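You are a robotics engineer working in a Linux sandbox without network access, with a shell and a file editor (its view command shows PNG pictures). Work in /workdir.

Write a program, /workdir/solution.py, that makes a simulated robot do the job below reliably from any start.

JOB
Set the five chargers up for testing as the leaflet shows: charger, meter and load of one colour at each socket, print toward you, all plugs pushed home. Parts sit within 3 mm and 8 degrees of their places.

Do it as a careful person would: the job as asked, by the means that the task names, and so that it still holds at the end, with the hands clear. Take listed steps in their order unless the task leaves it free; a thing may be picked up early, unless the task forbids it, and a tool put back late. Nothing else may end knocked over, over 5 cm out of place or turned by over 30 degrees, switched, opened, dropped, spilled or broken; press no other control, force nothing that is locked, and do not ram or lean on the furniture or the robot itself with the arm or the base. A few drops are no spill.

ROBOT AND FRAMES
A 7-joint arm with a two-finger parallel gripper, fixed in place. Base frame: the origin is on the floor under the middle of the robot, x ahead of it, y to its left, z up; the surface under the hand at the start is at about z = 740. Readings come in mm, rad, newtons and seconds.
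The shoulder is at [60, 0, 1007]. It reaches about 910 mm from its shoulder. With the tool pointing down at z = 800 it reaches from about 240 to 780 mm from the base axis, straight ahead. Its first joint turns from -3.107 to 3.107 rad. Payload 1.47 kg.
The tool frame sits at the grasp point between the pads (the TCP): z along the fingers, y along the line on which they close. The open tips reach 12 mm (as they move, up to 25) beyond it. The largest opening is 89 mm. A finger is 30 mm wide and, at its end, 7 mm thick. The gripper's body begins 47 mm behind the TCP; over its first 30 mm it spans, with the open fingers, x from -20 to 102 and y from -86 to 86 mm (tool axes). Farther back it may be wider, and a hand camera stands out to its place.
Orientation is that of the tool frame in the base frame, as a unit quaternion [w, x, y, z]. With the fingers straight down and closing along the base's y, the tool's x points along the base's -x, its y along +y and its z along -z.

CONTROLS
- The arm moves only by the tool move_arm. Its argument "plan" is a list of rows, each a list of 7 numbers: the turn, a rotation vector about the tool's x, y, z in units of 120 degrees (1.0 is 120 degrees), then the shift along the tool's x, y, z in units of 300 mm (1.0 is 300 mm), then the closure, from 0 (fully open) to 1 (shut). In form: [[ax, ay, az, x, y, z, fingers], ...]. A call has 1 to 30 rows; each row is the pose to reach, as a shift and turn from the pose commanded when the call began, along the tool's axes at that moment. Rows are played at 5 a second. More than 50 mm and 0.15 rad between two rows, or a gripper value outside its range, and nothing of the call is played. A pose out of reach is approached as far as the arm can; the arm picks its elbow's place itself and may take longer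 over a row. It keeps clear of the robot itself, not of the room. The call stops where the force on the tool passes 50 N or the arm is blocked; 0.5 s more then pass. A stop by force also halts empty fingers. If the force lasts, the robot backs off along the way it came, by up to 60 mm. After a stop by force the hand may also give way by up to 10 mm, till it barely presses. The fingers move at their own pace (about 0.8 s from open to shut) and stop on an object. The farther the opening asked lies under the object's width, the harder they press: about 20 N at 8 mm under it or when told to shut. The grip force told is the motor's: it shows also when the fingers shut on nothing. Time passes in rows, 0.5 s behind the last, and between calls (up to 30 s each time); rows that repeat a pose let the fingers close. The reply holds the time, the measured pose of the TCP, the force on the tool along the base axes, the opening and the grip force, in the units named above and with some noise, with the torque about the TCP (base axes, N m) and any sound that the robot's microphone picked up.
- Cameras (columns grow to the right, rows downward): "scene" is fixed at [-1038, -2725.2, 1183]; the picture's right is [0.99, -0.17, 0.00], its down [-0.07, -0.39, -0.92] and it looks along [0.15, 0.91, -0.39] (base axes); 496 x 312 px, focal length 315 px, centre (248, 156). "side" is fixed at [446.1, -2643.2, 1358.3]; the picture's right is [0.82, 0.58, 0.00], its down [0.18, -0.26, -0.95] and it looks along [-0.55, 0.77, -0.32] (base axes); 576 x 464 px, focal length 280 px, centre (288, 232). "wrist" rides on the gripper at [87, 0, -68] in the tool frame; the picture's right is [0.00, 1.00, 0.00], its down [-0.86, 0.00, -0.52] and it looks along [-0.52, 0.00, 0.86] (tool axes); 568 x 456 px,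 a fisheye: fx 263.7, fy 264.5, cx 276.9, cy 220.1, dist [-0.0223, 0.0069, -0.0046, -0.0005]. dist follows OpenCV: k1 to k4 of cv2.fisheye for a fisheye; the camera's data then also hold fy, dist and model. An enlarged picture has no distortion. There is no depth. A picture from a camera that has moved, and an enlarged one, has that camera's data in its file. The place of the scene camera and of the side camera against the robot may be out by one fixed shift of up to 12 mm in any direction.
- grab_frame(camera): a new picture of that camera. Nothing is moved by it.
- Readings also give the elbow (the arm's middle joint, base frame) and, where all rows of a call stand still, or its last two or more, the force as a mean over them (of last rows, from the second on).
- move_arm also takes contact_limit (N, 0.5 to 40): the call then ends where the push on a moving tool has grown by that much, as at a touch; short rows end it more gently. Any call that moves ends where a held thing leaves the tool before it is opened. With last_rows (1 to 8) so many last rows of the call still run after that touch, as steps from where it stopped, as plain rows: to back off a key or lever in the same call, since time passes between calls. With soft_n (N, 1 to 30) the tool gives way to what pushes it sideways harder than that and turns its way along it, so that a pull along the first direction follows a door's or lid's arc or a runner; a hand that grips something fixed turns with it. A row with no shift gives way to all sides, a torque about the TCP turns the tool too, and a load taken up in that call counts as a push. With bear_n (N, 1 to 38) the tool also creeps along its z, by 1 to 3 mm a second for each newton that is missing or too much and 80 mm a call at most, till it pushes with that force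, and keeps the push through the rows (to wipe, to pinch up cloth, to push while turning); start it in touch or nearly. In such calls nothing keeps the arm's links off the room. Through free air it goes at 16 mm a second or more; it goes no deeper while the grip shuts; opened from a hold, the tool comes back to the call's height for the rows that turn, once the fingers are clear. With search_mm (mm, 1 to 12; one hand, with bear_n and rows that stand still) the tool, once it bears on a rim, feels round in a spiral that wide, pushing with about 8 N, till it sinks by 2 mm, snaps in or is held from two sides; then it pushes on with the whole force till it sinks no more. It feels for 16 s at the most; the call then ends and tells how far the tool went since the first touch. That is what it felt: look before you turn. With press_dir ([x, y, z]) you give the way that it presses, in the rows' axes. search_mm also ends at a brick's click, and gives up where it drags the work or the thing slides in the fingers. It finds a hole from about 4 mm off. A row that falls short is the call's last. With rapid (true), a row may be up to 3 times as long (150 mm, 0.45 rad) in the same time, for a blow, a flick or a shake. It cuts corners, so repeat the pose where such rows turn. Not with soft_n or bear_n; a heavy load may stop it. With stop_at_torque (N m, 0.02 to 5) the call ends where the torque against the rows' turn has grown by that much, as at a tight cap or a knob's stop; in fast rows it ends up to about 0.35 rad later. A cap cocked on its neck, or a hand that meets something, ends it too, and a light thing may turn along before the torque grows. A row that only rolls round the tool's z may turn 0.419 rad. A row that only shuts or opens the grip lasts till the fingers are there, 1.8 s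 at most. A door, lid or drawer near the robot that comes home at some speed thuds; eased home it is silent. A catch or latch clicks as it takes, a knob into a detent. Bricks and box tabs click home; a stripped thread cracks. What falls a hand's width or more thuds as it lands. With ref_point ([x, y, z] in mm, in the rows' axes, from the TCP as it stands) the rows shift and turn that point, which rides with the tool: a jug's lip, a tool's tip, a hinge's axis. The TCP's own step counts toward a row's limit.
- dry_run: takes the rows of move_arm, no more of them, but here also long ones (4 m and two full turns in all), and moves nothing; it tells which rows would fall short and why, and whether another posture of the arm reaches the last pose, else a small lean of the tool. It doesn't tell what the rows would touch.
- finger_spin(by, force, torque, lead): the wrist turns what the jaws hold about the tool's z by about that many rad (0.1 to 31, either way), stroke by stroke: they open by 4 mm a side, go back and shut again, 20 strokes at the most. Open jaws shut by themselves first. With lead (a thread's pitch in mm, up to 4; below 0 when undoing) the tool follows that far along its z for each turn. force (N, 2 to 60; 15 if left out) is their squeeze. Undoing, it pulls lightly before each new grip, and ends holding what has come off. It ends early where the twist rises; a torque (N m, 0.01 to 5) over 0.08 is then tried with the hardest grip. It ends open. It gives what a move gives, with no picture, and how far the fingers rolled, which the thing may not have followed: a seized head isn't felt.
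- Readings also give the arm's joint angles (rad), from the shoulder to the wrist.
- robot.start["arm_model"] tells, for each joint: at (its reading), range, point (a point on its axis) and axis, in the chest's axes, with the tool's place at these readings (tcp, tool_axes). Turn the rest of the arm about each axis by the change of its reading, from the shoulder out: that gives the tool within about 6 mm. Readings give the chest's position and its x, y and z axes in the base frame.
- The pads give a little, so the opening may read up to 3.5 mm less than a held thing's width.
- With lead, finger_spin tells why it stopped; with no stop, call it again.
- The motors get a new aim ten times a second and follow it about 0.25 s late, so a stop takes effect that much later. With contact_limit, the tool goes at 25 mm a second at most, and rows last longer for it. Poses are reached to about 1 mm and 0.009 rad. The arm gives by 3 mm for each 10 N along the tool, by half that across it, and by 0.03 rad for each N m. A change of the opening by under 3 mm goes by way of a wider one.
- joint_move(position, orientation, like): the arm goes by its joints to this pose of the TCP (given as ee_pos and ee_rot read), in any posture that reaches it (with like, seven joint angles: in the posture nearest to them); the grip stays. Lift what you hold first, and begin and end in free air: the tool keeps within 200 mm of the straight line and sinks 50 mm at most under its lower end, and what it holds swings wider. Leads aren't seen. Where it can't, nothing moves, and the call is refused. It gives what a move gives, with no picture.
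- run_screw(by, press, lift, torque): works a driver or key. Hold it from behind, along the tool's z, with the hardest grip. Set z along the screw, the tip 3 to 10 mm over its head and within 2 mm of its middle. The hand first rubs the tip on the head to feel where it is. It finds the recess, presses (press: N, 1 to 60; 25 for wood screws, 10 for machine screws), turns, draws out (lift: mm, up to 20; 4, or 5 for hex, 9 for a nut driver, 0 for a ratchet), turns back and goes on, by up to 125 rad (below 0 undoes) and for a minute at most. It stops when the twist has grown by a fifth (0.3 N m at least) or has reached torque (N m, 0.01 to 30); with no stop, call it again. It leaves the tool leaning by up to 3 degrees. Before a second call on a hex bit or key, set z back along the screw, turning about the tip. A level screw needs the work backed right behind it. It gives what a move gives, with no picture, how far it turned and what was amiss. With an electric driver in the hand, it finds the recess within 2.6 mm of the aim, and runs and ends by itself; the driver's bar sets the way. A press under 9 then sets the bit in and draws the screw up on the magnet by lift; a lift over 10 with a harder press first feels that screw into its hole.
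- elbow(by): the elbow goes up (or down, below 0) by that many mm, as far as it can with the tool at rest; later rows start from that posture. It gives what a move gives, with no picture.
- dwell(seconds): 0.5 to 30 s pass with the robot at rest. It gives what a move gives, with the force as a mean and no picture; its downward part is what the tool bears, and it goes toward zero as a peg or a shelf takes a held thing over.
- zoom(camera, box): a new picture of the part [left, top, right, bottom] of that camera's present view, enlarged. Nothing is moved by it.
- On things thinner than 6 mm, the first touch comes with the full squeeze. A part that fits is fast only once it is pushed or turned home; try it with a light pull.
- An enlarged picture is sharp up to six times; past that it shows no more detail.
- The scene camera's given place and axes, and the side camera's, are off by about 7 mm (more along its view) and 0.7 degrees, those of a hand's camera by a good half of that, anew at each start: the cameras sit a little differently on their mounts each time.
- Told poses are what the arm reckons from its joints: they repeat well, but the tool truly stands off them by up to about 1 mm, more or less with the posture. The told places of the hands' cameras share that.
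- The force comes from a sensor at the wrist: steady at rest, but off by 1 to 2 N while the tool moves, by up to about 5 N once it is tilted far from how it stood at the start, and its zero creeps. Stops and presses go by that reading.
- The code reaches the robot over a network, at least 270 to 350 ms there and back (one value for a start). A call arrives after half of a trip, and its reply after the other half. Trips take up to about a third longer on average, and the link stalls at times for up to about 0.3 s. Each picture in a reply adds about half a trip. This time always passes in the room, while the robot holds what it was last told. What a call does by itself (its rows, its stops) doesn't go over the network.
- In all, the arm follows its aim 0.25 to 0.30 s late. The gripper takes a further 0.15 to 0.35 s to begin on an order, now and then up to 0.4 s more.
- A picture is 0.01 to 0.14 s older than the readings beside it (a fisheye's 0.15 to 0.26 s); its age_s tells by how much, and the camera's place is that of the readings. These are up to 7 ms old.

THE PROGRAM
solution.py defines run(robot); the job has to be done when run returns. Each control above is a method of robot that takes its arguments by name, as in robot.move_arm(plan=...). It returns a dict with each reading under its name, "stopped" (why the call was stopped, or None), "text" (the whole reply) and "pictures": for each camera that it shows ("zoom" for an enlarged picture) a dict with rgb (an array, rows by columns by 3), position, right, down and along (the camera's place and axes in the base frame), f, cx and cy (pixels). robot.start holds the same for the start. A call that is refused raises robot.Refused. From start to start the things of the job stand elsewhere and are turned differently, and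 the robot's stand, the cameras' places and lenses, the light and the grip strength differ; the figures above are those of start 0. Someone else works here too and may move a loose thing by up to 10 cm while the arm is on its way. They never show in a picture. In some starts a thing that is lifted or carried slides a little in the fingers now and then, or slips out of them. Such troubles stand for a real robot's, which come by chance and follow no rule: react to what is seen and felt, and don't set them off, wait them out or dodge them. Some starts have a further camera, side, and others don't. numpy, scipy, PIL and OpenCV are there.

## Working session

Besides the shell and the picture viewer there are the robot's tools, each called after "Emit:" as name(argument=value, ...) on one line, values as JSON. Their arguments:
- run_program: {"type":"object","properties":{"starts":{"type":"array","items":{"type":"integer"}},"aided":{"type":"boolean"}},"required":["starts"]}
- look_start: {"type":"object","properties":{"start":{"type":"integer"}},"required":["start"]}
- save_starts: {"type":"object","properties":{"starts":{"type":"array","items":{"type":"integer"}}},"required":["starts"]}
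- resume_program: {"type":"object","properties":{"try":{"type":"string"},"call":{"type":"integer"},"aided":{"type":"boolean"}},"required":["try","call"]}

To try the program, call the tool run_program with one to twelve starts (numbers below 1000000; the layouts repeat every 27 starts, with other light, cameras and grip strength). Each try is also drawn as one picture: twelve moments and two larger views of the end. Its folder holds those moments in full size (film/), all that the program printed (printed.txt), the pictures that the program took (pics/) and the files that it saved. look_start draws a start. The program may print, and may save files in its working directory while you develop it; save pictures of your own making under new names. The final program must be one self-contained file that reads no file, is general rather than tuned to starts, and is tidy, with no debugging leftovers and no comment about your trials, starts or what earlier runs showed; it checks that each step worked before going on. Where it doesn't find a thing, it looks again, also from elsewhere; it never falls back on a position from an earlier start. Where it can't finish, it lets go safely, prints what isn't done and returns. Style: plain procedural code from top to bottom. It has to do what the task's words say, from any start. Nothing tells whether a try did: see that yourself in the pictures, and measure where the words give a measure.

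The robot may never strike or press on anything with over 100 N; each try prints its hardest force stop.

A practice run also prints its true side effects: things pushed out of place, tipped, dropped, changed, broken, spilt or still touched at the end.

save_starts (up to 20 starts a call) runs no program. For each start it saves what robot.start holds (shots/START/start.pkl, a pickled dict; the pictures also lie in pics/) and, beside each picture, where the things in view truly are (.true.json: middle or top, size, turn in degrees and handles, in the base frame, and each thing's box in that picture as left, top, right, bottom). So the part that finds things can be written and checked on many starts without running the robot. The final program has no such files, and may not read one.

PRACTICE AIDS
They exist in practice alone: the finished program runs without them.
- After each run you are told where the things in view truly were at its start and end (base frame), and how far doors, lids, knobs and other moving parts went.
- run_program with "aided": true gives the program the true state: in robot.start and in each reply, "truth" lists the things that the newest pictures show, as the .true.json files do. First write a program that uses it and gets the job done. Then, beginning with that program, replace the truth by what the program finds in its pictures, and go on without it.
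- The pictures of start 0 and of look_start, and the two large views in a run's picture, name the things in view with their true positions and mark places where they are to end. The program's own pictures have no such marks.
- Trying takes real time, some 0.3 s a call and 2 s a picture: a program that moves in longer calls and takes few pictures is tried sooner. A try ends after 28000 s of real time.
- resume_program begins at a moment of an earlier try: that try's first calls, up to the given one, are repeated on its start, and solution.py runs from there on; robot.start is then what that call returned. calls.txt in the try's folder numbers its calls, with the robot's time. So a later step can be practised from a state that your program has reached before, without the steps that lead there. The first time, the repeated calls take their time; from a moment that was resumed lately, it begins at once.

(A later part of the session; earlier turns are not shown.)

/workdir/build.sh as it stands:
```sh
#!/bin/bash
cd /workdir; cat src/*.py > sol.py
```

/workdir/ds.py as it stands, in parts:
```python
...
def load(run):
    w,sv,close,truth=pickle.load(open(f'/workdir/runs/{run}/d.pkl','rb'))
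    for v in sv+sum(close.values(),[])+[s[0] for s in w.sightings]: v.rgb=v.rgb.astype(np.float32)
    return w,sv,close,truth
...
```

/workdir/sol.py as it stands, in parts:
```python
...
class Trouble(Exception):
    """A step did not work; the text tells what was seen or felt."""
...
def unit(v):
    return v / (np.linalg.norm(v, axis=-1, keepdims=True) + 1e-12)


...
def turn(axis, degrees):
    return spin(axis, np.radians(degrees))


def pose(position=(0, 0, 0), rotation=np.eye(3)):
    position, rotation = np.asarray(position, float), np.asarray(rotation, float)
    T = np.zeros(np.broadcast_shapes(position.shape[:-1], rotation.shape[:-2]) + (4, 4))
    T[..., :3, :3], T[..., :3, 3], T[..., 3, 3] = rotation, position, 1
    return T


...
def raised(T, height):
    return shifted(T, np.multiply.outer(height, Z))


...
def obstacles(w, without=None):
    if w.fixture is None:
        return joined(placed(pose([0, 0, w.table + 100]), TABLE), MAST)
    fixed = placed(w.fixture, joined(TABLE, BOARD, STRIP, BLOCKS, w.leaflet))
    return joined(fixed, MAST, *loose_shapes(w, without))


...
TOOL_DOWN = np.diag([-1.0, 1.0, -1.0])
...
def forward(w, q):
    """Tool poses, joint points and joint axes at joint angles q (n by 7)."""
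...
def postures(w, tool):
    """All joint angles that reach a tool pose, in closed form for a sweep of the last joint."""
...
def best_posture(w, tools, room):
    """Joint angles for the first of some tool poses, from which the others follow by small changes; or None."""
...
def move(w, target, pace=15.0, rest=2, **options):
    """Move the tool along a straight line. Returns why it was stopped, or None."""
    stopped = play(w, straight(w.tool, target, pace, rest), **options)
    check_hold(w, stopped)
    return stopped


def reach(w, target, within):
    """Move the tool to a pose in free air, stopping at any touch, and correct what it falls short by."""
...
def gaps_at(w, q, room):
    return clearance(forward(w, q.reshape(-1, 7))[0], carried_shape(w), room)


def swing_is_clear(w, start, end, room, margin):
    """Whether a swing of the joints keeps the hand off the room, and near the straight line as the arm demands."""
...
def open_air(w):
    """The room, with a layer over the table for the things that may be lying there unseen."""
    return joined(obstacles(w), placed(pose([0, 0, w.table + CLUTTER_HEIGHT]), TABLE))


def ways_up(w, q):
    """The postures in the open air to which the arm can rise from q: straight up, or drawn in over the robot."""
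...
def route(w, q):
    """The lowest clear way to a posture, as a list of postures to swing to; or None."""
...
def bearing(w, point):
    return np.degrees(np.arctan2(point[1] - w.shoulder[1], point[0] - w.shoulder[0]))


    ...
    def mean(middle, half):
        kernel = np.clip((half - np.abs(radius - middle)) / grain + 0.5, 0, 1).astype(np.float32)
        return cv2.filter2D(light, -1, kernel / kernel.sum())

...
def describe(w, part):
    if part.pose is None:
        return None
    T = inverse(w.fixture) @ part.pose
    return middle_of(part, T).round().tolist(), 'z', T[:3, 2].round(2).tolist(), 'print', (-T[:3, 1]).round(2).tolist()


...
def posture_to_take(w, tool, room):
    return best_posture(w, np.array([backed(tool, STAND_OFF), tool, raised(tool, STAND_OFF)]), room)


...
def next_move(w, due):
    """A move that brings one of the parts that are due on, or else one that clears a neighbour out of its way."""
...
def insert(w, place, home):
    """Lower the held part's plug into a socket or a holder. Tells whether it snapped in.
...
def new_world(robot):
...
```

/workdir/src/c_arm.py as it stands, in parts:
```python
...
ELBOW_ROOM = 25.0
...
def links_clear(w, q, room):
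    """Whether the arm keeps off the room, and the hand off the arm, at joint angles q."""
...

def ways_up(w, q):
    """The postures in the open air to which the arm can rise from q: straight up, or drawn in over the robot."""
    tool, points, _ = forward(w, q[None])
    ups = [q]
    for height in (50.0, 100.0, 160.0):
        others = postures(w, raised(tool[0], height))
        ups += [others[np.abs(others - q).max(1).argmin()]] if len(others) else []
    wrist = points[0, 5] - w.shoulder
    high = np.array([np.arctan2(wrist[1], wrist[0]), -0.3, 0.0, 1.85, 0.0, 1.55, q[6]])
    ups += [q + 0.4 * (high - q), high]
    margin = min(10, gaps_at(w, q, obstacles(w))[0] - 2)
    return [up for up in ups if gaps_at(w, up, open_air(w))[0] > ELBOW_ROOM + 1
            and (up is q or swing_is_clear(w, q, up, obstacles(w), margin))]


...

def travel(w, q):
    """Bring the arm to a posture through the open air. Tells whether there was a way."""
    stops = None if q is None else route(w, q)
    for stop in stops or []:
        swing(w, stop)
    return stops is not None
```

```bash
cd /workdir && cat src/f_find.py; cat dev.py stub.py lay.py summ.sh ctx.sh
```

```text
# ---------------------------------------------------------------- taking stock

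WHOLE_BOARD = [(-50, y) for y in (360, 120, -120, -360)]
SURROUNDS = [(-170, 480), (60, 480), (-170, 200), (60, 0), (-170, -200), (60, -480), (-170, -480)]


def survey(w, middles, sides=(-70, 70)):
    """Wide pictures of the table around some points of the fixture's frame."""
    views = []
    for (x, y), side in itertools.product(middles, sides):
        point = apply(w.fixture, [x, y, 20])
        if any(visit(w, point, 310, bearing(w, point) + side * share, slant)
               for share, slant in ((1, 24), (0.5, 32), (0.3, 44))):
            views.append(wide_view(w))
    return views


def unobstructed(view, shapes=()):
    """Which pixels of a wide view show the scene, and neither the hand nor one of the shapes."""
    rows, columns = np.indices(view.rgb.shape[:2])
    mask = np.hypot(columns - view.centre[0], rows - view.centre[1]) < 0.98 * view.f[0]
    for shape in shapes:
        mask &= ~covered(view, shape, 2)
    return (mask & ~covered(view, hand_in(view), 8)).astype(np.float32)


def over_table(w, view):
    """Which pixels of a wide view have the table behind them."""
    top = cv2.morphologyEx((view.maps['table'] > 0.5).astype(np.uint8), cv2.MORPH_OPEN, np.ones((5, 5)))
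    board = covered(view, placed(w.fixture, BOARD), 3)
    labels = ndimage.label(top | board)[0]
    outline = np.argwhere(np.isin(labels, labels[board]))[:, ::-1].astype(np.int32)
    return cv2.fillConvexPoly(np.zeros_like(top), cv2.convexHull(outline), 1) if len(outline) else top


def board_grey(w, views):
    points = apply(w.fixture, list(itertools.product(range(-200, 100, 10), range(-380, 380, 10), [BOARD_TOP])))
    tones = []
    for view in views:
        pixels = project(view, points)
        tones.append(sample(view.rgb, pixels)[sample(unobstructed(view, [placed(w.fixture, STRIP)]), pixels) > 0.99])
    return np.median(np.concatenate(tones), 0)


def socket_colours(w, sightings):
    """Each colour's place along the strip, from the rings round the sockets."""
    fits = np.zeros((len(SOCKETS), len(COLOURS)))
    circle = turn(Z, np.arange(0, 360, 10.0)) @ X * RING_RADIUS
    for view, rings in sightings:
        for index, _ in rings:
            tones = sample(view.rgb, project(view, apply(w.fixture, circle + [0, SOCKETS[index], STRIP_TOP])))
            maps = colour_maps(w, tones[None])
            fits[index] += [maps[colour].mean() for colour in COLOURS]
    return {COLOURS[c]: SOCKETS[s] for s, c in zip(*linear_sum_assignment(-fits))}


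def find_leaflet(w, views):
    """The leaflet's boxes, from where its foot hides the table behind the board."""
    grain, best = 4.0, (0.0, None)
    xs, ys = np.arange(90, 260, grain), np.arange(-520, 520, grain)
    tables = [colour_maps(w, view.rgb)['table'] * unobstructed(view) for view in views]
    for angle in range(-20, 21, 2):
        frame = pose(rotation=turn(Z, angle))
        points = apply(frame, np.stack(np.broadcast_arrays(xs[:, None], ys, 0), -1).reshape(-1, 3))
        pixels = [project(view, apply(w.fixture, points)) for view in views]
        bare = np.max([sample(table, at) for table, at in zip(tables, pixels)], 0)
        bare = np.maximum(bare, point_gaps(points, BOARD)[:, 0] < 8).reshape(len(xs), len(ys))
        inside, around = [ndimage.uniform_filter(bare, size) * np.prod(size) for size in ((9, 105), (15, 113))]
        score = (around - inside) / (15 * 113 - 9 * 105) - inside / (9 * 105)
        i, j = np.unravel_index(score.argmax(), score.shape)
        if score[i, j] > best[0]:
            best = (score[i, j], frame @ pose([xs[i] - 18 - LEAFLET_ROOM, ys[j], 0]))
    log('leaflet', round(float(best[0]), 2), best[1][:3, 3].round(), best[1][1, 0].round(2))
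    return leaflet_shape(best[1], 210 + LEAFLET_ROOM) if best[0] > 0.25 else w.leaflet


def likeliest_place(w, views, colours, dismissed):
    """The point at which the wide views agree best on one of the colours, apart from what is known; or None."""
    axes = np.arange(-320, 260, 4.0), np.arange(-620, 620, 4.0), np.arange(6, 84, 8.0)
    if not hasattr(views[0], 'voxels'):
        points = apply(w.fixture, np.stack(np.meshgrid(*axes, indexing='ij'), -1).reshape(-1, 3))
        for view in views:
            view.voxels, view.maps = project(view, points).astype(np.float32), colour_maps(w, view.rgb)
            view.trust = ramp(-np.linalg.norm(points - view.camera[:3, 3], axis=1), -560, -380).astype(np.float32)
            view.maps['white'] *= cv2.erode(over_table(w, view), np.ones((5, 5)))
    known = [*loose_shapes(w), placed(w.fixture, w.leaflet)]
    weights = np.array([view.trust * sample(unobstructed(view, known), view.voxels) for view in views])
    fixed, best = placed(w.fixture, joined(STRIP, w.leaflet)), (0.05, None)
    for colour in colours:
        votes = weights * [sample(cv2.dilate(view.maps[colour], np.ones((3, 3))), view.voxels) for view in views]
        votes = (votes.sum(0) - 0.8 * votes.max(0)) / np.maximum(weights.sum(0) - 0.4, 1)
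        votes = ndimage.gaussian_filter(ramp(votes, 0.2, 1).reshape([len(a) for a in axes]), (1.5, 1.5, 0.7))
        cells = np.nonzero(votes > 0.02)
        points, votes = apply(w.fixture, np.column_stack([a[c] for a, c in zip(axes, cells)])), votes[cells]
        votes *= point_gaps(points, fixed).min(1) > 9
        for place in dismissed:
            votes *= np.linalg.norm(points - place, axis=1) > 32
        if len(votes) and votes.max() > best[0]:
            near = np.linalg.norm(points - points[votes.argmax()], axis=1) < 26
            best = (votes.max(), np.average(points[near], 0, votes[near] ** 2))
    return best[1]


def look_around(w, point, views, count, part=None):
    """Add close pictures of a place from directions that are far apart and little hidden."""
    room, ahead = obstacles(w, part), bearing(w, point)
    probes = point + 9 * SIGNS
    probes = probes[point_gaps(probes, room).min(1) > 0]
    options = [(ahead + side, slant) for side in range(-180, 180, 30) for slant in (15, 42)]

    def merit(option):
        eye = (looking_pose(point, 220, *option) @ MOUNT)[:3, 3]
        spread = [np.linalg.norm(unit(eye - point) - unit(view.camera[:3, 3] - point)) for view in views]
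        blocked = hidden(eye, probes, room).mean() if len(probes) else 0
        return min(spread + [0.9]) - blocked + option[1] / 200 - abs(option[0] - ahead) / 700

    while len(views) < count and options:
        option = max(options, key=merit)
        options.remove(option)
        if any(visit(w, point, distance, *option) for distance in (220, 290)):
            views.append(close_view(w, point, 62))


def middle_of(part, T=None):
    return apply(part.pose if T is None else T, [0, 0, KINDS[part.kind].height / 2])


def turned_to_print(w, views, part, T):
    """The pose with the print on its -y face, after further looks at the faces if need be; or None."""
    sureness = print_side(w, views, part, T)
    for slant, side, face in itertools.product((52, 38), (0, 30, -30), (1, -1)):
        if abs(sureness) > 0.85:
            break
        heading = np.degrees(np.arctan2(face * T[1, 1], face * T[0, 1])) + side
        if face * T[2, 1] < 0.3 and visit(w, middle_of(part, T), 220, heading, slant):
            sureness += print_side(w, [close_view(w, middle_of(part, T), 50)], part, T)
    if abs(sureness) < 0.3:
        return None
    return T if sureness > 0 else T @ half_turn(KINDS[part.kind], Z)


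def identify(w, point, views):
    """The missing part that the views show at a point, as (fit, part, pose); or None."""
    probes = point + np.concatenate([4 * SIGNS, 10 * SIGNS, 10 * SIGNS - 12 * Z])
    maps = colour_maps(w, np.array([sample(view.rgb, project(view, probes)) for view in views]))
    seen, best = {colour: maps[colour].mean() / (3 if colour == 'white' else 1) for colour in COLOURS}, None
    for part in sorted(missing_parts(w), key=lambda part: -seen[part.colour]):
        if seen[part.colour] > 0.2 * max(seen.values()) and (best is None or best[0] < 0.7):
            T, fit = recognise(w, views, part, point)
            twin = w.parts.get((part.kind, paint_colour(w, views, part, T)))
            if twin and twin.pose is None and (best is None or fit > best[0]):
                best = (fit, twin, T)
    return best


def missing_parts(w):
    return [part for part in w.parts.values() if part.pose is None]


def examine(w, point):
    """Look closely at a place and note the missing part that is there. Tells whether there was one."""
    views = []
    for count, enough in ((3, 0.68), (5, 0.6)):
        look_around(w, point, views, count)
        found = identify(w, point, views) if len(views) > 1 else None
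        if found and found[0] > enough:
            fit, part, T = found
            part.pose = turned_to_print(w, views, part, T)
            log('found', part.colour, part.kind, round(fit, 2), len(views), describe(w, part))
            return part.pose is not None
    log('nothing at', apply(inverse(w.fixture), point).round(), found and (found[0], found[1].colour, found[1].kind))
    return False


def describe(w, part):
    if part.pose is None:
        return None
    T = inverse(w.fixture) @ part.pose
    return middle_of(part, T).round().tolist(), 'z', T[:3, 2].round(2).tolist(), 'print', (-T[:3, 1]).round(2).tolist()


def take_stock(w, views):
    """Find the missing parts that some wide views show."""
    dismissed = []
    while views and missing_parts(w) and len(dismissed) < 4:
        colours = {part.colour for part in missing_parts(w)}
        point = likeliest_place(w, views, sorted(colours - {'white'}), dismissed)
        if point is None and any(part.colour == 'white' or part.kind == 'load' for part in missing_parts(w)):
            point = likeliest_place(w, views, ['white'], dismissed)
        if point is None:
            return
        if not examine(w, point):
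            dismissed.append(point)
"""Development harness: traces calls, and (aided) true movements."""
import sys; sys.path.insert(0,'/workdir')
import time,pickle,re,resource,traceback
import numpy as np
class Abort(Exception): pass
class Proxy:
    limit=2600
    def __init__(s,robot,log,watch):
        s.r,s.log,s.start,s.Refused=robot,log,robot.start,robot.Refused
        s.aided='truth' in robot.start; s.true={}; s.n=0; s.watch=watch
        s.tr=open('trace.txt','w'); s.seen(robot.start,quiet=True)
    def seen(s,reply,quiet=False):
        for t in reply.get('truth') or []:
            if not isinstance(t,dict) or 'centre' not in t: continue
            old=s.true.get(t['name']); new=(*t['centre'],t.get('yaw',0),t.get('tilt',0))
            if old and not quiet and (np.abs(np.subtract(old[:3],new[:3])).max()>0.9 or abs((old[3]-new[3]+180)%360-180)>1.5 or abs(old[4]-new[4])>1.5):
                print('      TRUE',t['name'],old,'->',new,file=s.tr,flush=True)
                s.true[t['name']]=new
            if not old: s.true[t['name']]=new
    def __getattr__(s,name):
        f=getattr(s.r,name)
        def call(**kw):
            args={k:v for k,v in kw.items() if k not in('plan','position','orientation','like','press_dir')}
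            if 'plan' in kw: args['rows']=len(kw['plan']); args['to']=[round(v*300,1) for v in kw['plan'][-1][3:6]]+[round(kw['plan'][-1][6],2)]
            if 'like' in kw: args['like']=np.round(kw['like'],2).tolist()
            try: r=f(**kw)
            except s.Refused as e:
                print('   REFUSED',name,args,e,file=s.tr,flush=True); raise
            s.n+=1
            heard=re.search(r'heard.*',r['text'])
            print(s.n,r.get('t'),name,args,r.get('ee_pos'),r.get('ee_rot'),r.get('joint angles') if name=='joint_move' else '',r.get('force'),r.get('width'),(r.get('stopped') or '')[:70],heard.group(0) if heard else '',file=s.tr,flush=True)
            s.seen(r)
            if (r.get('t') or 0)>s.limit: raise Abort('time')
            if s.aided and s.watch(name):
                s.n+=1; s.seen(s.r.grab_frame(camera='scene'))
            return r
        return call
def harness(robot,main=None,setbacks=6,watch=lambda w,name:False):
    import sol
    t0=time.time(); keep={}; old=sol.new_world
    lines=open('log.txt','w')
    def log(*a):
        print(*a,file=lines,flush=True); print('#',*a,file=proxy.tr,flush=True)
    def nw(r):
        keep['w']=old(r); return keep['w']
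    proxy=Proxy(robot,log,lambda name:watch(keep.get('w'),name))
    sol.new_world,sol.log=nw,log
    count=[0]
    def pr(*a):
        log('PRINT',*a); print(' '.join(map(str,a))[:150]); count[0]+=1
        if count[0]>setbacks: raise Abort('setbacks')
    sol.print=pr
    try: (main or sol.run)(proxy)
    except Abort as e: log('ABORT',e); print('ABORT',e)
    except Exception: log(traceback.format_exc()); raise
    finally:
        print('real',round(time.time()-t0),'cpu',round(time.process_time()),'MB',resource.getrusage(resource.RUSAGE_SELF).ru_maxrss//1024)
        if 'w' in keep:
            w=keep['w']; w.robot=None; w.reply={k:v for k,v in w.reply.items() if k!='pictures'}
            try: pickle.dump(w,open('w.pkl','wb'))
            except Exception as e: print(e)
import sys; sys.path.insert(0,'/workdir')
import dev
def run(robot):
    dev.harness(robot,setbacks=9,watch=lambda w,name:name=='zoom' and any(p.moves for p in w.parts.values()))
import sys,re,pickle,ast; sys.path.insert(0,'/workdir')
import numpy as np
import sol
def layout(run):
    w=pickle.load(open(f'/workdir/runs/{run}/w.pkl','rb'))
    for p in w.parts.values(): p.pose=None; p.done=False; p.moves=p.failures=0; p.last_seen=None
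    for l in open(f'/workdir/runs/{run}/log.txt'):
        m=re.match(r'found (\w+) (\w+) \S+ \d (\(.*\))',l)
        if m and w.parts[m.group(2),m.group(1)].pose is None:
            mid,_,z,_,pr=ast.literal_eval(m.group(3)); z=sol.unit(np.array(z)); y=-np.array(pr); y=sol.unit(y-z*(y@z))
            R=np.column_stack([np.cross(y,z),y,z])
            w.parts[m.group(2),m.group(1)].pose=w.fixture@sol.pose(np.array(mid)-z*sol.KINDS[m.group(2)].height/2,R)
    w.held=None; w.snaps=0; w.popped=dict.fromkeys(sol.COLOURS,0); w.closure=0.0; w.plan=None; w.setbacks=w.stalls=w.inspections=0; w.retreat=None
    return w
#!/bin/bash
# summary of a batch
for d in /workdir/runs/$1_*; do echo "== $(basename $d) $(tail -1 $d/printed.txt | cut -c1-60) pops $(grep -c 'heard.*pop' $d/trace.txt) thuds $(grep -c 'heard.*thud' $d/trace.txt) moves $(grep -c '^[0-9]* .* -> ' $d/log.txt) searches $(grep -c searched $d/log.txt) refused $(grep -c '^refused' $d/log.txt)"; grep "PRINT\|ABORT\|Error\|stalled\|^nothing\|fastened" $d/log.txt | cut -c1-130; done
#!/bin/bash
# ctx.sh RUN PATTERN BEFORE AFTER [WIDTH]
grep -B$3 -A$4 -m${6:-1} "$2" /workdir/runs/$1/trace.txt | grep -v " zoom \| dwell \|grab_frame" | python3 -c "
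import sys,re
for l in sys.stdin:
    l=l.rstrip().replace('move_arm','mv').replace('joint_move','JM').replace(\"'\",'').replace(', ',',').replace('.0,',',').replace('.0]',']').replace('.0)',')').replace('contact_limit','cl')
    l=re.sub(r'stopped in row (\d+): the force on the tool changed by as much as was aske',r'STOP\1',l)
    l=re.sub(r'\] \[(-?[01][.,]?\d*,?){4}\] ','] ',l)
    print(l[:${5:-170}])
"
```

```bash
cd /workdir && cat > t27.py <<'E'
import pickle,numpy as np,sol,time
from sol import *
np.set_printoptions(precision=2,suppress=True,linewidth=200)
w=pickle.load(open('runs/029_start2/w.pkl','rb'))
part=w.parts['load','yellow']
print(describe(w,part), w.joints, w.tool[:3,3], w.opening)
part.failures=0
t=time.time()
plan=next_move(w,[part]); print(time.time()-t, plan.sort, plan.cost, plan.family.width, plan.family.opening)
w.opening=plan.family.opening
q=posture_to_take(w,part.pose@plan.grasp,obstacles(w,part)); print(q, forward(w,q[None])[0][0])
ups=ways_up(w,w.joints); print('ups',np.array(ups))
downs=ways_up(w,q); print('downs',np.array(downs))
print('gap',gaps_at(w,q,obstacles(w)),gaps_at(w,q,open_air(w)))
tool=forward(w,q[None])[0][0]
for h in (50,100,160.):
    o=postures(w,raised(tool,h)); 
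    if len(o):
        u=o[np.abs(o-q).max(1).argmin()]; print(h,u,gaps_at(w,u,open_air(w)),swing_is_clear(w,q,u,obstacles(w),10))
print(route(w,q))
E
timeout 300 python3 t27.py; grep -n "yellow load" runs/029_start2/log.txt | head -30
```

```text
([-114.0, -210.0, 14.0], 'z', [-0.99, 0.1, -0.0], 'print', [0.0, 0.03, 1.0]) [ 1.07  0.61  0.04  0.39 -0.03  2.14  0.31] [ 310.2  470.1 1222.1] 43.7
1.7282075881958008 goal 4.215248864860642 30.0 44.0
[ 2.13  0.41 -1.7   2.65  1.63  0.46  1.48] [[ -0.66  -0.63   0.4  452.25]
 [ -0.56   0.78   0.3  140.33]
 [ -0.5   -0.03  -0.87 831.84]
 [  0.     0.     0.     1.  ]]
ups [[ 1.07  0.61  0.04  0.39 -0.03  2.14  0.31]
 [ 1.08  0.24  0.02  0.98 -0.02  1.9   0.31]
 [ 1.08 -0.3   0.    1.85  0.    1.55  0.31]]
downs [[ 2.35  0.57 -1.99  2.67  1.41  0.62  1.71]]
gap [30.] [0.78]
50 [ 2.35  0.57 -1.99  2.67  1.41  0.62  1.71] [30.] True
100 [ 2.34  0.78 -2.11  2.63  1.3   0.87  1.82] [30.] False
160.0 [ 2.37  0.85 -2.27  2.55  1.14  1.02  1.94] [30.] False
None
11:found yellow load 0.73 3 ([-114.0, -210.0, 14.0], 'z', [-0.99, 0.1, -0.0], 'print', [0.0, 0.03, 1.0])
143:1605 yellow load -> goal cost 4.2 30.0 44.0 [30, 60]
144:PRINT Setback: there is no clear way to the yellow load.
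145:1611 yellow load -> goal cost 4.3 30.0 44.0 [30, 60]
146:PRINT Setback: there is no clear way to the yellow load.
147:1615 yellow load -> goal cost 4.3 30.0 44.0 [30, 60]
148:PRINT Setback: there is no clear way to the yellow load.
149:1620 yellow load -> goal cost 4.3 30.0 44.0 [30, 60]
150:PRINT Setback: there is no clear way to the yellow load.
151:1624 yellow load -> goal cost 4.9 30.0 44.0 [30, 60]
152:PRINT Setback: there is no clear way to the yellow load.
153:1628 yellow load -> goal cost 4.5 30.0 44.0 [30, 60]
154:PRINT Setback: there is no clear way to the yellow load.
155:1632 yellow load -> goal cost 4.6 30.0 44.0 [30, 60]
156:PRINT Setback: there is no clear way to the yellow load.
157:1637 yellow load -> goal cost 4.9 30.0 44.0 [30, 60]
158:PRINT Setback: there is no clear way to the yellow load.
159:1640 yellow load -> goal cost 4.9 30.0 44.0 [30, 60]
160:PRINT Setback: there is no clear way to the yellow load.
161:1644 yellow load -> goal cost 4.4 30.0 44.0 [30, 60]
162:PRINT Setback: there is no clear way to the yellow load.
```

```bash
cd /workdir && cat >> t27.py <<'E'
def why(w,start,end,room,margin):
    q = start + np.linspace(0, 1, int(np.abs(end - start).max() / 0.03) + 3)[:, None] * (end - start)
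    path = forward(w, q)[0][:, :3, 3]
    bulge = np.linalg.norm(np.cross(path - path[0], unit(path[-1] - path[0])), axis=1).max()
    print('bulge',bulge.round(),'sink',(min(path[0, 2], path[-1, 2])-path[:, 2].min()).round(),'gap',gaps_at(w, q, room).min().round(),'links',links_clear(w, q[1:-1], obstacles(w)).mean())
for u in ups: why(w,u,downs[0],open_air(w),25)
tool, points, _ = forward(w, q[None])
wrist = points[0, 5] - w.shoulder
high = np.array([np.arctan2(wrist[1], wrist[0]), -0.3, 0.0, 1.85, 0.0, 1.55, q[6]]); print(high)
why(w,q,high,obstacles(w),10); why(w,q,q+.4*(high-q),obstacles(w),10)
print(points[0], w.shoulder, w.arm['range'])
for h in (100,160.):
    o=postures(w,raised(tool[0],h)); u=o[np.abs(o-q).max(1).argmin()]; why(w,q,u,obstacles(w),10)
E
timeout 300 python3 t27.py | tail -24
```

```text
100 [ 2.34  0.78 -2.11  2.63  1.3   0.87  1.82] [30.] False
160.0 [ 2.37  0.85 -2.27  2.55  1.14  1.02  1.94] [30.] False
None
bulge 211.0 sink 0.0 gap -14.0 links 1.0
bulge 194.0 sink 2.0 gap -18.0 links 1.0
bulge 182.0 sink 56.0 gap -7.0 links 1.0
[ 0.48 -0.3   0.    1.85  0.    1.55  1.48]
bulge 153.0 sink 11.0 gap 7.0 links 1.0
bulge 31.0 sink 11.0 gap 8.0 links 1.0
[[  60.1     0.1  1006.9 ]
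 [  60.1     0.1  1006.9 ]
 [  -2.22  100.39 1275.11]
 [  45.24  122.71 1277.75]
 [ 309.56  129.65 1046.67]
 [ 309.56  129.65 1046.67]
 [ 391.75   95.85  961.46]] [  60.1    0.1 1006.9] [[-3.05  3.05]
 [-2.02  2.06]
 [-3.05  3.05]
 [-0.05  3.16]
 [-3.05  3.05]
 [-1.66  3.11]
 [-3.05  3.05]]
bulge 9.0 sink 0.0 gap 30.0 links 0.7142857142857143
bulge 20.0 sink 0.0 gap 30.0 links 0.631578947368421
```

```bash
cd /workdir && python3 - <<'E'
import re
p='src/c_arm.py'; s=open(p).read()
old=s[s.index('def ways_up(w, q):'):s.index('def travel(w, q):')]
new='''def drawn_in(w, q):
    """The posture with the hand high over the robot, on the side where it is at q."""
    wrist = forward(w, q[None])[1][0, 5] - w.shoulder
    return np.array([np.arctan2(wrist[1], wrist[0]), -0.3, 0.0, 1.85, 0.0, 1.55, q[6]])


def ways_up(w, q):
    """The postures in the open air to which the arm can rise from q: straight up, or drawn in over the robot."""
    tool, high, ups = forward(w, q[None])[0][0], drawn_in(w, q), [q]
    for height in (50.0, 100.0, 160.0):
        others = postures(w, raised(tool, height))
        ups += [others[np.abs(others - q).max(1).argmin()]] if len(others) else []
    margin = min(10, gaps_at(w, q, obstacles(w))[0] - 2)

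    def reached(up):
        return (gaps_at(w, up, open_air(w))[0] > ELBOW_ROOM + 1
                and (up is q or swing_is_clear(w, q, up, obstacles(w), margin)))

    ups = list(filter(reached, ups + [q + 0.4 * (high - q), high]))
    return ups or list(itertools.islice(filter(reached, q + 0.6 * w.dice.random((80, 7)) * (high - q)), 3))


def detours(w, ups, downs):
    """Ways from one set of postures to another, as lists of stops: first straight ones, low before high, then bent."""
    pairs = sorted(itertools.product(range(len(ups)), range(len(downs))), key=lambda pair: (max(pair), sum(pair)))
    for (a, b), pieces in itertools.product(pairs, (1, 2, 4)):
        yield [ups[a], *np.linspace(ups[a], downs[b], pieces + 1)[1:-1], downs[b]]
    for a, b in itertools.islice(itertools.cycle(pairs[::-1]), 200):
        vias = [end + w.dice.random(7) * (drawn_in(w, end) - end) for end in (ups[a], downs[b])]
        yield [ups[a], vias[0], (vias[0] + vias[1]) / 2, vias[1], downs[b]]


def route(w, q):
    """The lowest clear way to a posture, as a list of postures to swing to; or None."""
    room, ups = open_air(w), ways_up(w, w.joints)
    if not ups:
        raise Trouble('the hand is hemmed in')
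    for stops in detours(w, ups, ways_up(w, q)):
        if all(swing_is_clear(w, p, r, room, ELBOW_ROOM) for p, r in zip(stops, stops[1:])):
            return stops[stops[0] is w.joints:] + [q] * (stops[-1] is not q)
    return None


'''
s=s.replace(old,new); open(p,'w').write(s)
E
./build.sh; cat > t28.py <<'E'
import sys,pickle,numpy as np,sol,time,glob,os
from sol import *
from lay import layout
np.set_printoptions(precision=2,suppress=True,linewidth=200)
w=pickle.load(open('runs/029_start2/w.pkl','rb'))
part=w.parts['load','yellow']; part.failures=0
plan=next_move(w,[part]); w.opening=plan.family.opening
q=posture_to_take(w,part.pose@plan.grasp,obstacles(w,part))
for i in range(5):
    t=time.time(); r=route(w,q); print(time.time()-t, None if r is None else len(r))
print(np.array(r))
E
timeout 300 python3 t28.py; ls runs | tail -60; cat t26.py | head -60
```

```text
0.29434823989868164 6
0.15065789222717285 6
0.19291257858276367 5
0.2686614990234375 5
0.28913116455078125 6
[[ 1.08 -0.3   0.    1.85  0.    1.55  0.31]
 [ 1.08 -0.3   0.    1.85  0.    1.55  0.31]
 [ 1.43 -0.02 -0.93  2.05  0.55  1.48  1.01]
 [ 1.78  0.26 -1.85  2.25  1.11  1.41  1.71]
 [ 2.35  0.57 -1.99  2.67  1.41  0.62  1.71]
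 [ 2.13  0.41 -1.7   2.65  1.63  0.46  1.48]]
002_start1
004_start0
005_start0
007_start0
008_start0
009_start0
010_start5
011_start5
012_start0
012_start22
012_start6
012_start8
013_start0
013_start6
014_start0
014_start5
015_start0
016_start0
016_start12
016_start21
016_start6
017_start21
018_start0
018_start12
018_start21
019_start21
020_start21
021_start21
022_start21
023_start21
024_start21
025_start21
026_start21
027_start21
028_start21
029_start15
029_start19
029_start2
029_start20
029_start24
029_start3
029_start4
029_start7
import lay,sol,time
from sol import *
w=lay.layout('018_start21')
for p in w.parts.values():
    if p is not w.parts['load','yellow']: p.pose=goal_of(w,p); p.done=True
p=w.parts['load','yellow']
for i in range(3):
    t0=time.time(); plan=next_move(w,[p]); print(plan and (plan.sort,plan.cost,plan.family.width),time.time()-t0)
    if not plan or plan.sort=='goal': break
    p.pose=plan.place; print(describe(w,p))
```

```bash
cd /workdir && ./summ.sh 029; grep -n "50 N\|passed\|force on the tool p" runs/029_start4/trace.txt | cut -c1-260 | head
```

```text
== 029_start15 real 2508 cpu 122 MB 349 pops 1 thuds 0 moves 20 searches 1 refused 0
nothing at [-212.   52.   11.] None
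  fastened yellow 1 True
PRINT All five stacks are set up.
== 029_start19 real 2307 cpu 69 MB 342 pops 0 thuds 0 moves 18 searches 0 refused 3
PRINT All five stacks are set up.
== 029_start2 real 2375 cpu 170 MB 351 pops 1 thuds 0 moves 28 searches 1 refused 1
nothing at [-153.   66.   32.] (np.float64(0.5724892077816757), 'white', 'meter')
  fastened red 1 True
PRINT Setback: there is no clear way to the yellow load.
PRINT Setback: there is no clear way to the yellow load.
PRINT Setback: there is no clear way to the yellow load.
PRINT Setback: there is no clear way to the yellow load.
PRINT Setback: there is no clear way to the yellow load.
PRINT Setback: there is no clear way to the yellow load.
PRINT Setback: there is no clear way to the yellow load.
PRINT Setback: there is no clear way to the yellow load.
PRINT Setback: there is no clear way to the yellow load.
PRINT Setback: there is no clear way to the yellow load.
ABORT setbacks
== 029_start20 real 2595 cpu 132 MB 341 pops 2 thuds 0 moves 22 searches 4 refused 1
PRINT Setback: the plug of the green load did not go in.
PRINT Setback: the plug of the green load did not go in.
  fastened green 1 True
PRINT Setback: the yellow load is not where it was.
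PRINT Setback: the yellow load slipped out of the fingers.
PRINT Setback: there is no clear way to the yellow load.
  fastened yellow 1 True
PRINT All five stacks are set up.
== 029_start24 real 2671 cpu 77 MB 342 pops 0 thuds 0 moves 20 searches 0 refused 5
PRINT All five stacks are set up.
== 029_start3 real 2357 cpu 125 MB 343 pops 0 thuds 0 moves 19 searches 0 refused 2
PRINT Setback: the red charger slipped out of the fingers.
PRINT All five stacks are set up.
== 029_start4 real 2255 cpu 74 MB 341 pops 0 thuds 0 moves 18 searches 0 refused 1
PRINT All five stacks are set up.
== 029_start7 real 2361 cpu 149 MB 358 pops 0 thuds 0 moves 19 searches 1 refused 1
nothing at [-44. -63.  37.] (np.float64(0.5700933460658468), 'white', 'charger')
PRINT All five stacks are set up.
665:468 922.1 move_arm {'bear_n': 27.1, 'soft_n': 2.5099019513592786, 'rows': 9, 'to': [0.0, 0.0, 0.0, 1.0]} [420.2, 509.5, 860.3] [0.003, 0.384, 0.924, 0.003]  [-0.2, -0.2, -0.1] 0.0 stopped in row 5: the force on the tool passed its limit at 50 N (the  heard
```

```bash
cd /workdir && grep -h "lowered\|searched" runs/029_*/log.txt | awk '{print}' | grep -B1 searched | cut -c1-150; grep -h "^led" runs/029_*/log.txt | cut -c1-150
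```

```text
  lowered [-0.5  0.7 10.7] [ 0.9 -0.2  0.3] True idle [ 1.   0.2 -0.6]
  searched 1 [-2.   1.3  0.5]
--
  lowered [ 0.6  0.9 10. ] [-0.8 -0.6  0.8] True idle [-0.4 -0.4 -0.2]
  searched 1 [-0.3  1.4  0.4]
--
  lowered [-0.3  1.5  9.8] [ 0.3 -1.   2.1] True idle [ 0.5 -0.6  1.1]
  searched 0 [1.6 2.2 9.6]
  lowered [-0.5  1.   9.7] [ 0.  -0.8  2.4] True idle [ 0.5 -0.4  0.8]
  searched 0 [1.  2.4 9.4]
  lowered [-0.3  0.4  9.6] [-0.1 -0.7  2.3] True idle [ 0.6 -0.4  1.1]
  searched 1 [-0.   0.8 -0.7]
--
  lowered [-0.5 -0.1 10. ] [-1.5 -3.1 -1.9] True idle [-1.  -3.3 -2. ]
  searched 0 [ 0.8 -0.4  0.3]
--
  lowered [-0.2  1.   9.1] [ 0.6 -0.8  0.9] True idle [ 1.2 -0.5 -0.6]
  searched 1 [ 0.1  0.8 -0.6]
led [-1.87  0.29  2.45  2.38 -0.16  0.48  3.02] (np.float64(0.8509581080918729), np.float64(0.4798869487821628))
led [-1.55  0.06  2.15  2.5   0.31  0.17  2.64] (np.float64(0.9791626009317747), np.float64(0.1530102945006663))
led [ 0.97 -0.05  0.13  2.39 -0.48  0.34 -2.4 ] (np.float64(0.8108615768127813), np.float64(0.41403902438308454))
led [ 2.13 -0.1  -1.48  2.56 -0.23  0.07 -3.06] (np.float64(0.7675710043459383), np.float64(0.15316415207043738))
led [ 1.48 -0.17 -0.72  2.49 -2.98  0.27  2.89] (np.float64(0.27858778637743), np.float64(0.2521524743274924))
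led [ 1.44 -0.08 -0.17  2.49 -1.78  0.39 -1.02] (np.float64(0.8114721493031105), np.float64(0.5203515445191418))
led [ 1.83  0.42 -0.84  2.41  0.1  -0.56  0.3 ] (np.float64(0.690886264105202), np.float64(0.2665741538467229))
led [ 1.86  0.66 -0.92  2.4  -0.07 -0.68  0.61] (np.float64(0.9078758590674773), np.float64(0.42139031135458177))
led [ 1.21  0.21 -0.27  2.08 -2.58  0.21  2.71] (np.float64(0.7033866622624827), np.float64(0.3321969443043405))
led [ 1.5   0.   -0.6   2.2  -0.84  0.12 -2.23] (np.float64(0.41823830690690544), np.float64(0.366119442231403))
led [ 0.65 -0.38 -1.05  2.68  2.71  0.32  3.08] (np.float64(0.6615188668156122), np.float64(0.2902120249132349))
led [-0.56 -0.4   0.3   2.72  2.12  0.35 -2.21] (np.float64(0.87822752462332), np.float64(0.39815493486429304))
led [ 1.46 -0.09 -0.1   2.55 -2.06  0.57  2.44] (np.float64(0.3993562692374133), np.float64(0.3056671390060759))
led [ 0.66  1.08 -0.53  0.64  0.62  1.57  1.13] (np.float64(0.31143315538278593), np.float64(0.314691061522126))
```

```bash
cd /workdir && sed -n 655,672p runs/029_start4/trace.txt | cut -c1-330; grep -n "passed its limit" runs/029_start4/calls.txt | cut -c1-500
```

```text
      TRUE white wall charger (417.0, 507.0, 809.0, -45.0, 1) -> (417.0, 506.0, 809.0, -45.0, 0)
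462 905.8 move_arm {'contact_limit': 5.0, 'rows': 6, 'to': [0.0, -0.0, -60.0, 0.57]} [386.2, 535.7, 891.3] [0.234, 0.367, 0.895, -0.1]  [-0.1, -0.2, 0.4] 38.2  
463 908.2 move_arm {'rows': 4, 'to': [0.0, 0.0, 0.0, 1.0]} [386.2, 535.6, 891.2] [0.234, 0.367, 0.895, -0.1]  [-0.3, 0.1, 0.5] 0.0  
464 910.0 joint_move {'like': [0.97, 0.55, -0.01, 1.42, 0.01, 1.17, -1.4]} [417.1, 506.1, 920.1] [0.001, 0.383, 0.924, 0.0] [0.942, 0.55, 0.019, 1.424, -0.012, 1.169, -1.391] [0.5, 0.4, 0.3] 0.0  
465 912.8 move_arm {'contact_limit': 5.0, 'rows': 5, 'to': [1.2, 6.3, 38.9, 1.0]} [421.0, 511.4, 881.1] [0.001, 0.383, 0.924, 0.0]  [-0.1, -0.5, 0.1] 0.0  
466 917.7 move_arm {'contact_limit': 4.0, 'rows': 30, 'to': [-1.2, -8.3, 27.7, 1.0]} [417.8, 507.5, 865.3] [0.001, 0.383, 0.924, 0.0]  [-0.2, -0.5, 0.8] 0.0 stopped in row 20: the force on the tool changed by as much as was ask 
#   pressed 4.0 0 [0.7 1.2 5.2] [-0.2 -0.5  0.8]
467 920.3 move_arm {'bear_n': 18.1, 'soft_n': 2.5099019513592786, 'rows': 9, 'to': [0.0, 0.0, 0.0, 1.0]} [419.8, 509.7, 864.7] [0.003, 0.384, 0.923, 0.006]  [-0.9, -2.3, 17.5] 0.0  
      TRUE white wall charger (417.0, 506.0, 809.0, -45.0, 0) -> (418.0, 508.0, 808.0, -45.0, 3)
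#   pressed 18.0 0 [2.9 3.7 4.6] [-0.9 -2.3 17.5]
468 922.1 move_arm {'bear_n': 27.1, 'soft_n': 2.5099019513592786, 'rows': 9, 'to': [0.0, 0.0, 0.0, 1.0]} [420.2, 509.5, 860.3] [0.003, 0.384, 0.924, 0.003]  [-0.2, -0.2, -0.1] 0.0 stopped in row 5: the force on the tool passed its limit at 50 N (the  heard: snap
      TRUE white wall charger (418.0, 508.0, 808.0, -45.0, 3) -> (417.0, 507.0, 804.0, -45.0, 0)
#   pressed 27.0 1 [3.2 3.3 0.2] [-0.2 -0.2 -0.1]
469 925.9 move_arm {'contact_limit': 5.0, 'rows': 7, 'to': [-0.2, 0.5, -60.0, 1.0]} [419.2, 509.1, 919.8] [0.003, 0.384, 0.924, 0.003]  [0.2, 0.2, -0.2] 0.0  
# 926 red meter -> goal cost 0.0 24.0 38.0 [0, 0]
470 928.9 move_arm {'rows': 4, 'to': [0.0, 0.0, 0.0, 0.57]} [419.2, 509.1, 919.8] [0.003, 0.384, 0.924, 0.003]  [0.1, 0.0, -0.1] 37.8  
471 932.0 joint_move {'like': [0.59, 0.12, -0.13, 2.08, 0.02, 0.94, -0.33]} [493.6, 218.6, 907.4] [0.0, 0.925, 0.379, 0.001] [0.59, 0.117, -0.127, 2.08, 0.019, 0.942, -0.328] [-0.3, 0.0, -0.2] 37.8  
472 933.2 joint_move {'like': [0.54, 0.19, -0.07, 2.14, 0.02, 0.81, -0.33]} [494.2, 218.5, 857.0] [0.0, 0.925, 0.379, 0.001] [0.581, 0.197, -0.119, 2.138, 0.033, 0.808, -0.337] [0.0, -0.1, 0.4] 37.8  
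```

```bash
cd /workdir && grep -n "green load" runs/029_start20/log.txt; ./ctx.sh 029_start20 "green load -> goal" 0 75 175 1
```

```text
14:found green load 0.91 3 ([-48.0, -446.0, 29.0], 'z', [-0.0, 0.0, 1.0], 'print', [0.1, -0.99, 0.0])
115:1150 green load -> goal cost 0.1 28.0 42.0 [10, 10]
122:PRINT Setback: the plug of the green load did not go in.
128:PRINT Setback: the plug of the green load did not go in.
189:inspected green load 2 0.79 396 [-0.1  0.1  0.4] 0.2 ink 2.0
# 1150 green load -> goal cost 0.1 28.0 42.0 [10,10]
633 1153.0 mv {rows: 4,to: [0,0,0,0.53]} [508.1,274.2,1009.7]  [0.3,-0.8,0.8] 42.1
634 1156.6 JM {like: [-0.01,0.89,-0.1,0.95,-0.03,1.15,-2.52]} [779.8,-65.6,900.1] [-0.03,0.894,-0.059,0.951,-0.061,1.154,-2.501] 42.1
635 1157.7 JM {like: [-0.05,0.93,-0.02,1.04,-0.1,1.04,-2.48]} [780.5,-65.6,850.8] [-0.058,0.929,-0.007,1.028,-0.112,1.044,-2.47] [-0.3,-0.8,-0.2] 42.1
#   second look 0.94 188 0.2 0.2 ink 1.0
639 1161.6 mv {cl: 5,rows: 4,to: [0.5,-0.2,15.3,0.53]} [781.5,-67.2,834.6]  [0,-1,0.4] 42.1
640 1164.6 mv {cl: 5,rows: 5,to: [-0.4,-0.1,45,0.53]} [788.1,-73,790]  [0.1,-1.1,0.1] 42.1
641 1166.6 mv {rows: 4,to: [0,0,0,1]} [788.2,-73.2,790.3]  [0.2,-0.8,0.5] 28.1
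#   gripped 28.1 26 [ 0.2 -0.8  0.5]
642 1168.8 mv {cl: 12,rows: 4,to: [-4.7,0.1,-24.6,1]} [788.3,-72.6,815]  [0,-0.9,-0.2] 28.1
      TRUE green test load (790,-74,764,51,0) -> (790,-74,789,51,0)
643 1170.5 mv {rows: 5,to: [-6.5,0.1,-34.4,1]} [788.3,-73,850.6]  [0,-0.8,-0.1] 28.1
      TRUE green test load (790,-74,789,51,0) -> (790,-74,824,51,0)
644 1171.8 JM {like: [-0.04,0.94,-0.06,0.88,-0.07,1.17,-2.52]} [787.8,-72.7,898.5] [-0.075,0.937,0.014,0.878,-0.126,1.175,-2.494] 28.1
      TRUE green test load (790,-74,824,51,0) -> (789,-74,872,51,0)
645 1175.3 JM {like: [0.49,0.39,-0.04,1.45,-0.04,1.47,-0.33]} [554.7,230.8,986.3] [0.518,0.393,-0.072,1.447,-0.033,1.468,-0.33] [0.5,-0.4,0.9] 28.1
      TRUE green test load (789,-74,872,51,0) -> (554,230,960,-45,1)
646 1177.8 mv {cl: 5,rows: 5,to: [5.1,-0.2,31.5,1]} [554.3,230.3,954.2]  [0.5,-0.4,1] 28.1
      TRUE green test load (554,230,960,-45,1) -> (553,229,928,-45,1)
      TRUE yellow wall charger (599,183,804,-45,0) -> (599,184,804,-45,0)
      TRUE yellow usb meter (599,183,856,-44,0) -> (599,184,856,-44,0)
#   in hand 0.94 [ 0.13 -0.07 -0.69] [0.6 0.  0. ]
649 1180.4 mv {cl: 5,rows: 3,to: [3,-0.1,14,1]} [554.5,230.7,940.5]  [0.6,-0.5,1] 28.1
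      TRUE green test load (553,229,928,-45,1) -> (553,229,914,-44,1)
650 1181.8 mv {cl: 5,rows: 3,to: [0.3,0,0.6,1]} [554.6,230.6,939.2]  [0.5,-0.6,1] 28.1
      TRUE green test load (553,229,914,-44,1) -> (553,229,913,-45,1)
651 1183.2 mv {cl: 5,rows: 3,to: [0,-0.1,-0.7,1]} [554,231.6,940.6]  [0.5,-0.6,1.1] 28.1
      TRUE green test load (553,229,913,-45,1) -> (553,230,914,-45,1)
652 1184.9 mv {cl: 7,rows: 6,to: [1.8,-0,9.6,1]} [555.4,232,936.7]  [0.3,-1,2.1] 28.1 STOP5
      TRUE green wall charger (553,229,804,-45,0) -> (554,229,804,-45,0)
      TRUE green usb meter (553,229,856,-45,0) -> (554,229,856,-45,0)
      TRUE green test load (553,230,914,-45,1) -> (554,231,910,-45,1)
#   lowered [-0.3  1.5  9.8] [ 0.3 -1.   2.1] True idle [ 0.5 -0.6  1.1]
653 1202.3 mv {bear_n: 11.1,search_mm: 3,rows: 9,to: [0,0,0,1]} [557.1,230.8,936.5]  [-0.4,0.9,8.2] 28.1
      TRUE yellow wall charger (599,184,804,-45,0) -> (599,184,803,-45,0)
      TRUE green usb meter (554,229,856,-45,0) -> (554,228,856,-45,1)
      TRUE green test load (554,231,910,-45,1) -> (556,230,910,-45,1)
#   searched 0 [1.6 2.2 9.6]
654 1204.9 mv {bear_n: 2.6,soft_n: 2.7810249675906653,rows: 9,to: [0,0,0,1]} [557.4,228.9,936.8]  [0.6,-0.4,1.8] 28.1
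      TRUE yellow wall charger (599,184,803,-45,0) -> (599,184,804,-45,0)
      TRUE green test load (556,230,910,-45,1) -> (556,228,910,-45,1)
#   in hand 0.93 [ 0.12  0.15 -0.3 ] [0.7 0.  0. ]
# PRINT Setback: the plug of the green load did not go in.
657 1207.3 mv {rows: 4,to: [-5.4,0.1,-29.5,1]} [557.4,228.8,966.1]  [0.5,-0.5,1.1] 28.1
      TRUE green test load (556,228,910,-45,1) -> (556,228,940,-45,1)
658 1208.5 JM {like: [0.5,0.41,-0.05,1.42,-0.04,1.49,-0.33]} [554.8,231.7,987] [0.497,0.41,-0.042,1.417,-0.045,1.494,-0.321] [0.3,-0.6,0.8] 28.1
      TRUE green test load (556,228,940,-45,1) -> (554,230,961,-45,0)
659 1210.9 mv {cl: 5,rows: 5,to: [5.5,0.4,31.5,1]} [555,230.4,955.1]  [0.5,-0.5,0.9] 28.1
      TRUE green test load (554,230,961,-45,0) -> (554,229,929,-45,0)
#   in hand 0.94 [ 0.14 -0.51 -0.14] [-0.5  0.   0. ]
#   second look 0.83 91 0.7 1.4 ink 0.9
665 1215.7 mv {cl: 5,rows: 4,to: [3.2,-0.6,14.7,1]} [554.6,231.6,939.9]  [0.3,-0.6,0.9] 28.1
      TRUE green test load (554,229,929,-45,0) -> (553,230,914,-44,0)
666 1217.1 mv {cl: 5,rows: 3,to: [-0.2,0.6,-0.2,1]} [555.1,230.3,940]  [0.4,-0.5,0.9] 28.1
      TRUE green test load (553,230,914,-44,0) -> (554,229,914,-45,1)
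667 1218.5 mv {cl: 5,rows: 3,to: [0.3,-0.7,-0.2,1]} [554.5,231.5,940.8]  [0.5,-0.4,0.8] 28.1
      TRUE green test load (554,229,914,-45,1) -> (553,230,915,-45,0)
668 1220.3 mv {cl: 7,rows: 6,to: [1.8,-0,9.5,1]} [555.4,232.3,936.8]  [0,-0.8,2.4] 28.1 STOP5
      TRUE green usb meter (554,228,856,-45,1) -> (554,229,856,-45,1)
      TRUE green test load (553,230,915,-45,0) -> (554,231,910,-45,0)
#   lowered [-0.5  1.   9.7] [ 0.  -0.8  2.4] True idle [ 0.5 -0.4  0.8]
669 1237.7 mv {bear_n: 10.8,search_mm: 3,rows: 9,to: [0,0,0,1]} [557.2,231.9,936.6]  [-0.6,1,8.4] 28.1
      TRUE yellow wall charger (599,184,804,-45,0) -> (599,184,803,-45,0)
      TRUE green usb meter (554,229,856,-45,1) -> (554,228,856,-45,1)
      TRUE green test load (554,231,910,-45,0) -> (556,231,910,-45,1)
      TRUE yellow test load (613,8,761,-27,90) -> (610,8,755,-21,91)
      TRUE grey test board (469,235,754,-45,0) -> (469,236,754,-45,0)
#   searched 0 [1.  2.4 9.4]
670 1240.3 mv {bear_n: 2.3,soft_n: 2.6403124237432847,rows: 9,to: [0,0,0,1]} [557,229.5,936.6]  [0.2,-0.3,1.9] 28.1
```

```bash
cd /workdir && cat exp_head.py | head -20; cat > solution.py <<'E'
import sys; sys.path.insert(0,'/workdir')
import numpy as np, sol
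from sol import *
def run(robot):
    w=new_world(robot); w.table=600.
    rng=np.random.default_rng(int(abs(robot.start['ee_pos'][1])*10))
    res={}
    n=0
    while n<5:
        b=bearing(w,w.tool[:3,3])
        p=w.shoulder*[1,1,0]+turn(Z,b+rng.uniform(-10,10))@[rng.uniform(430,620),0,980]
        lean=rng.choice([0,10,30,60]); R=turn(Z,rng.uniform(-180,180))@turn(rng.choice([X,Y]),lean)@TOOL_DOWN
        T=pose(p,R); q=best_posture(w,raised(T,np.array([60.,0])),obstacles(w))
        if q is None or q[5]<0.25: continue
        w.table=740.
        if not travel(w,q): w.table=600.; continue
        n+=1
        err=lambda: (w.tool[:2,3]-T[:2,3]).round(1)
        out=[]
        for strat in 'ABC':
            move(w,raised(T,60)); reach(w,raised(T,28),1.5)
            if strat=='A':
                reach(w,raised(T,13),0.35); e=err(); move(w,raised(w.tool,-3.5),pace=2.5,contact_limit=7.)
            if strat=='B':
                for h in (19,14.5): move(w,raised(T,h),contact_limit=5.)
                e=err(); move(w,raised(T,10),pace=2.5,contact_limit=7.)
            if strat=='C':
                for h in (20,13): move(w,raised(T,h),pace=2.5,contact_limit=5.)
                e=err(); move(w,raised(w.tool,-3.5),pace=2.5,contact_limit=7.)
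            out.append(f'{strat} {np.hypot(*e):.1f}>{np.hypot(*err()):.1f} z{w.tool[2,3]-T[2,3]:.1f}')
        print(lean,' | '.join(out))
        move(w,raised(T,60)); w.table=600.
E
```

```text
import sys; sys.path.insert(0,'/workdir')
import dev,lay,sol,pickle
from sol import *
def setup(robot,kind,above,width):
    global w,p,goal
    w=lay.layout('018_start21'); w.robot=robot
    for k in KINDS:
        if k==kind: break
        w.parts[k,'white'].pose=goal_of(w,w.parts[k,'white']); w.parts[k,'white'].done=True
    p=w.parts[kind,'white']; w.closure=1.0; w.held=p; goal=goal_of(w,p)
    note(w,robot.dwell(seconds=0.5)); w.idle_force=np.array([0,-0.2,0.1])
    w.width=width; w.grip=inverse(w.tool)@raised(goal,above)
    return w,p,goal
def heard(): return w.reply['text'].partition('heard')[2].partition('\n')[0][:30]
def show(tag): print(tag,(inverse(goal)@w.tool@w.grip)[:3,3].round(1),w.force.round(1),np.round(w.reply['moment'],2),heard())
def bear(f,soft=1.0,way=-Z):
    move(w,w.tool,rest=6,bear_n=float(max(1,f+w.idle_force[2])),**({'soft_n':soft} if soft else {}),press_dir=(w.tool[:3,:3].T@way).tolist()); show(f' bear {f} {soft}')
def pulls(limits=(2.,3.5,5.,7.,10.,14.)):
    for limit in limits:
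        s=move(w,raised(w.tool,limit*0.9+3),pace=0.7,contact_limit=limit); show(f'pull {limit} {bool(s)}')
```

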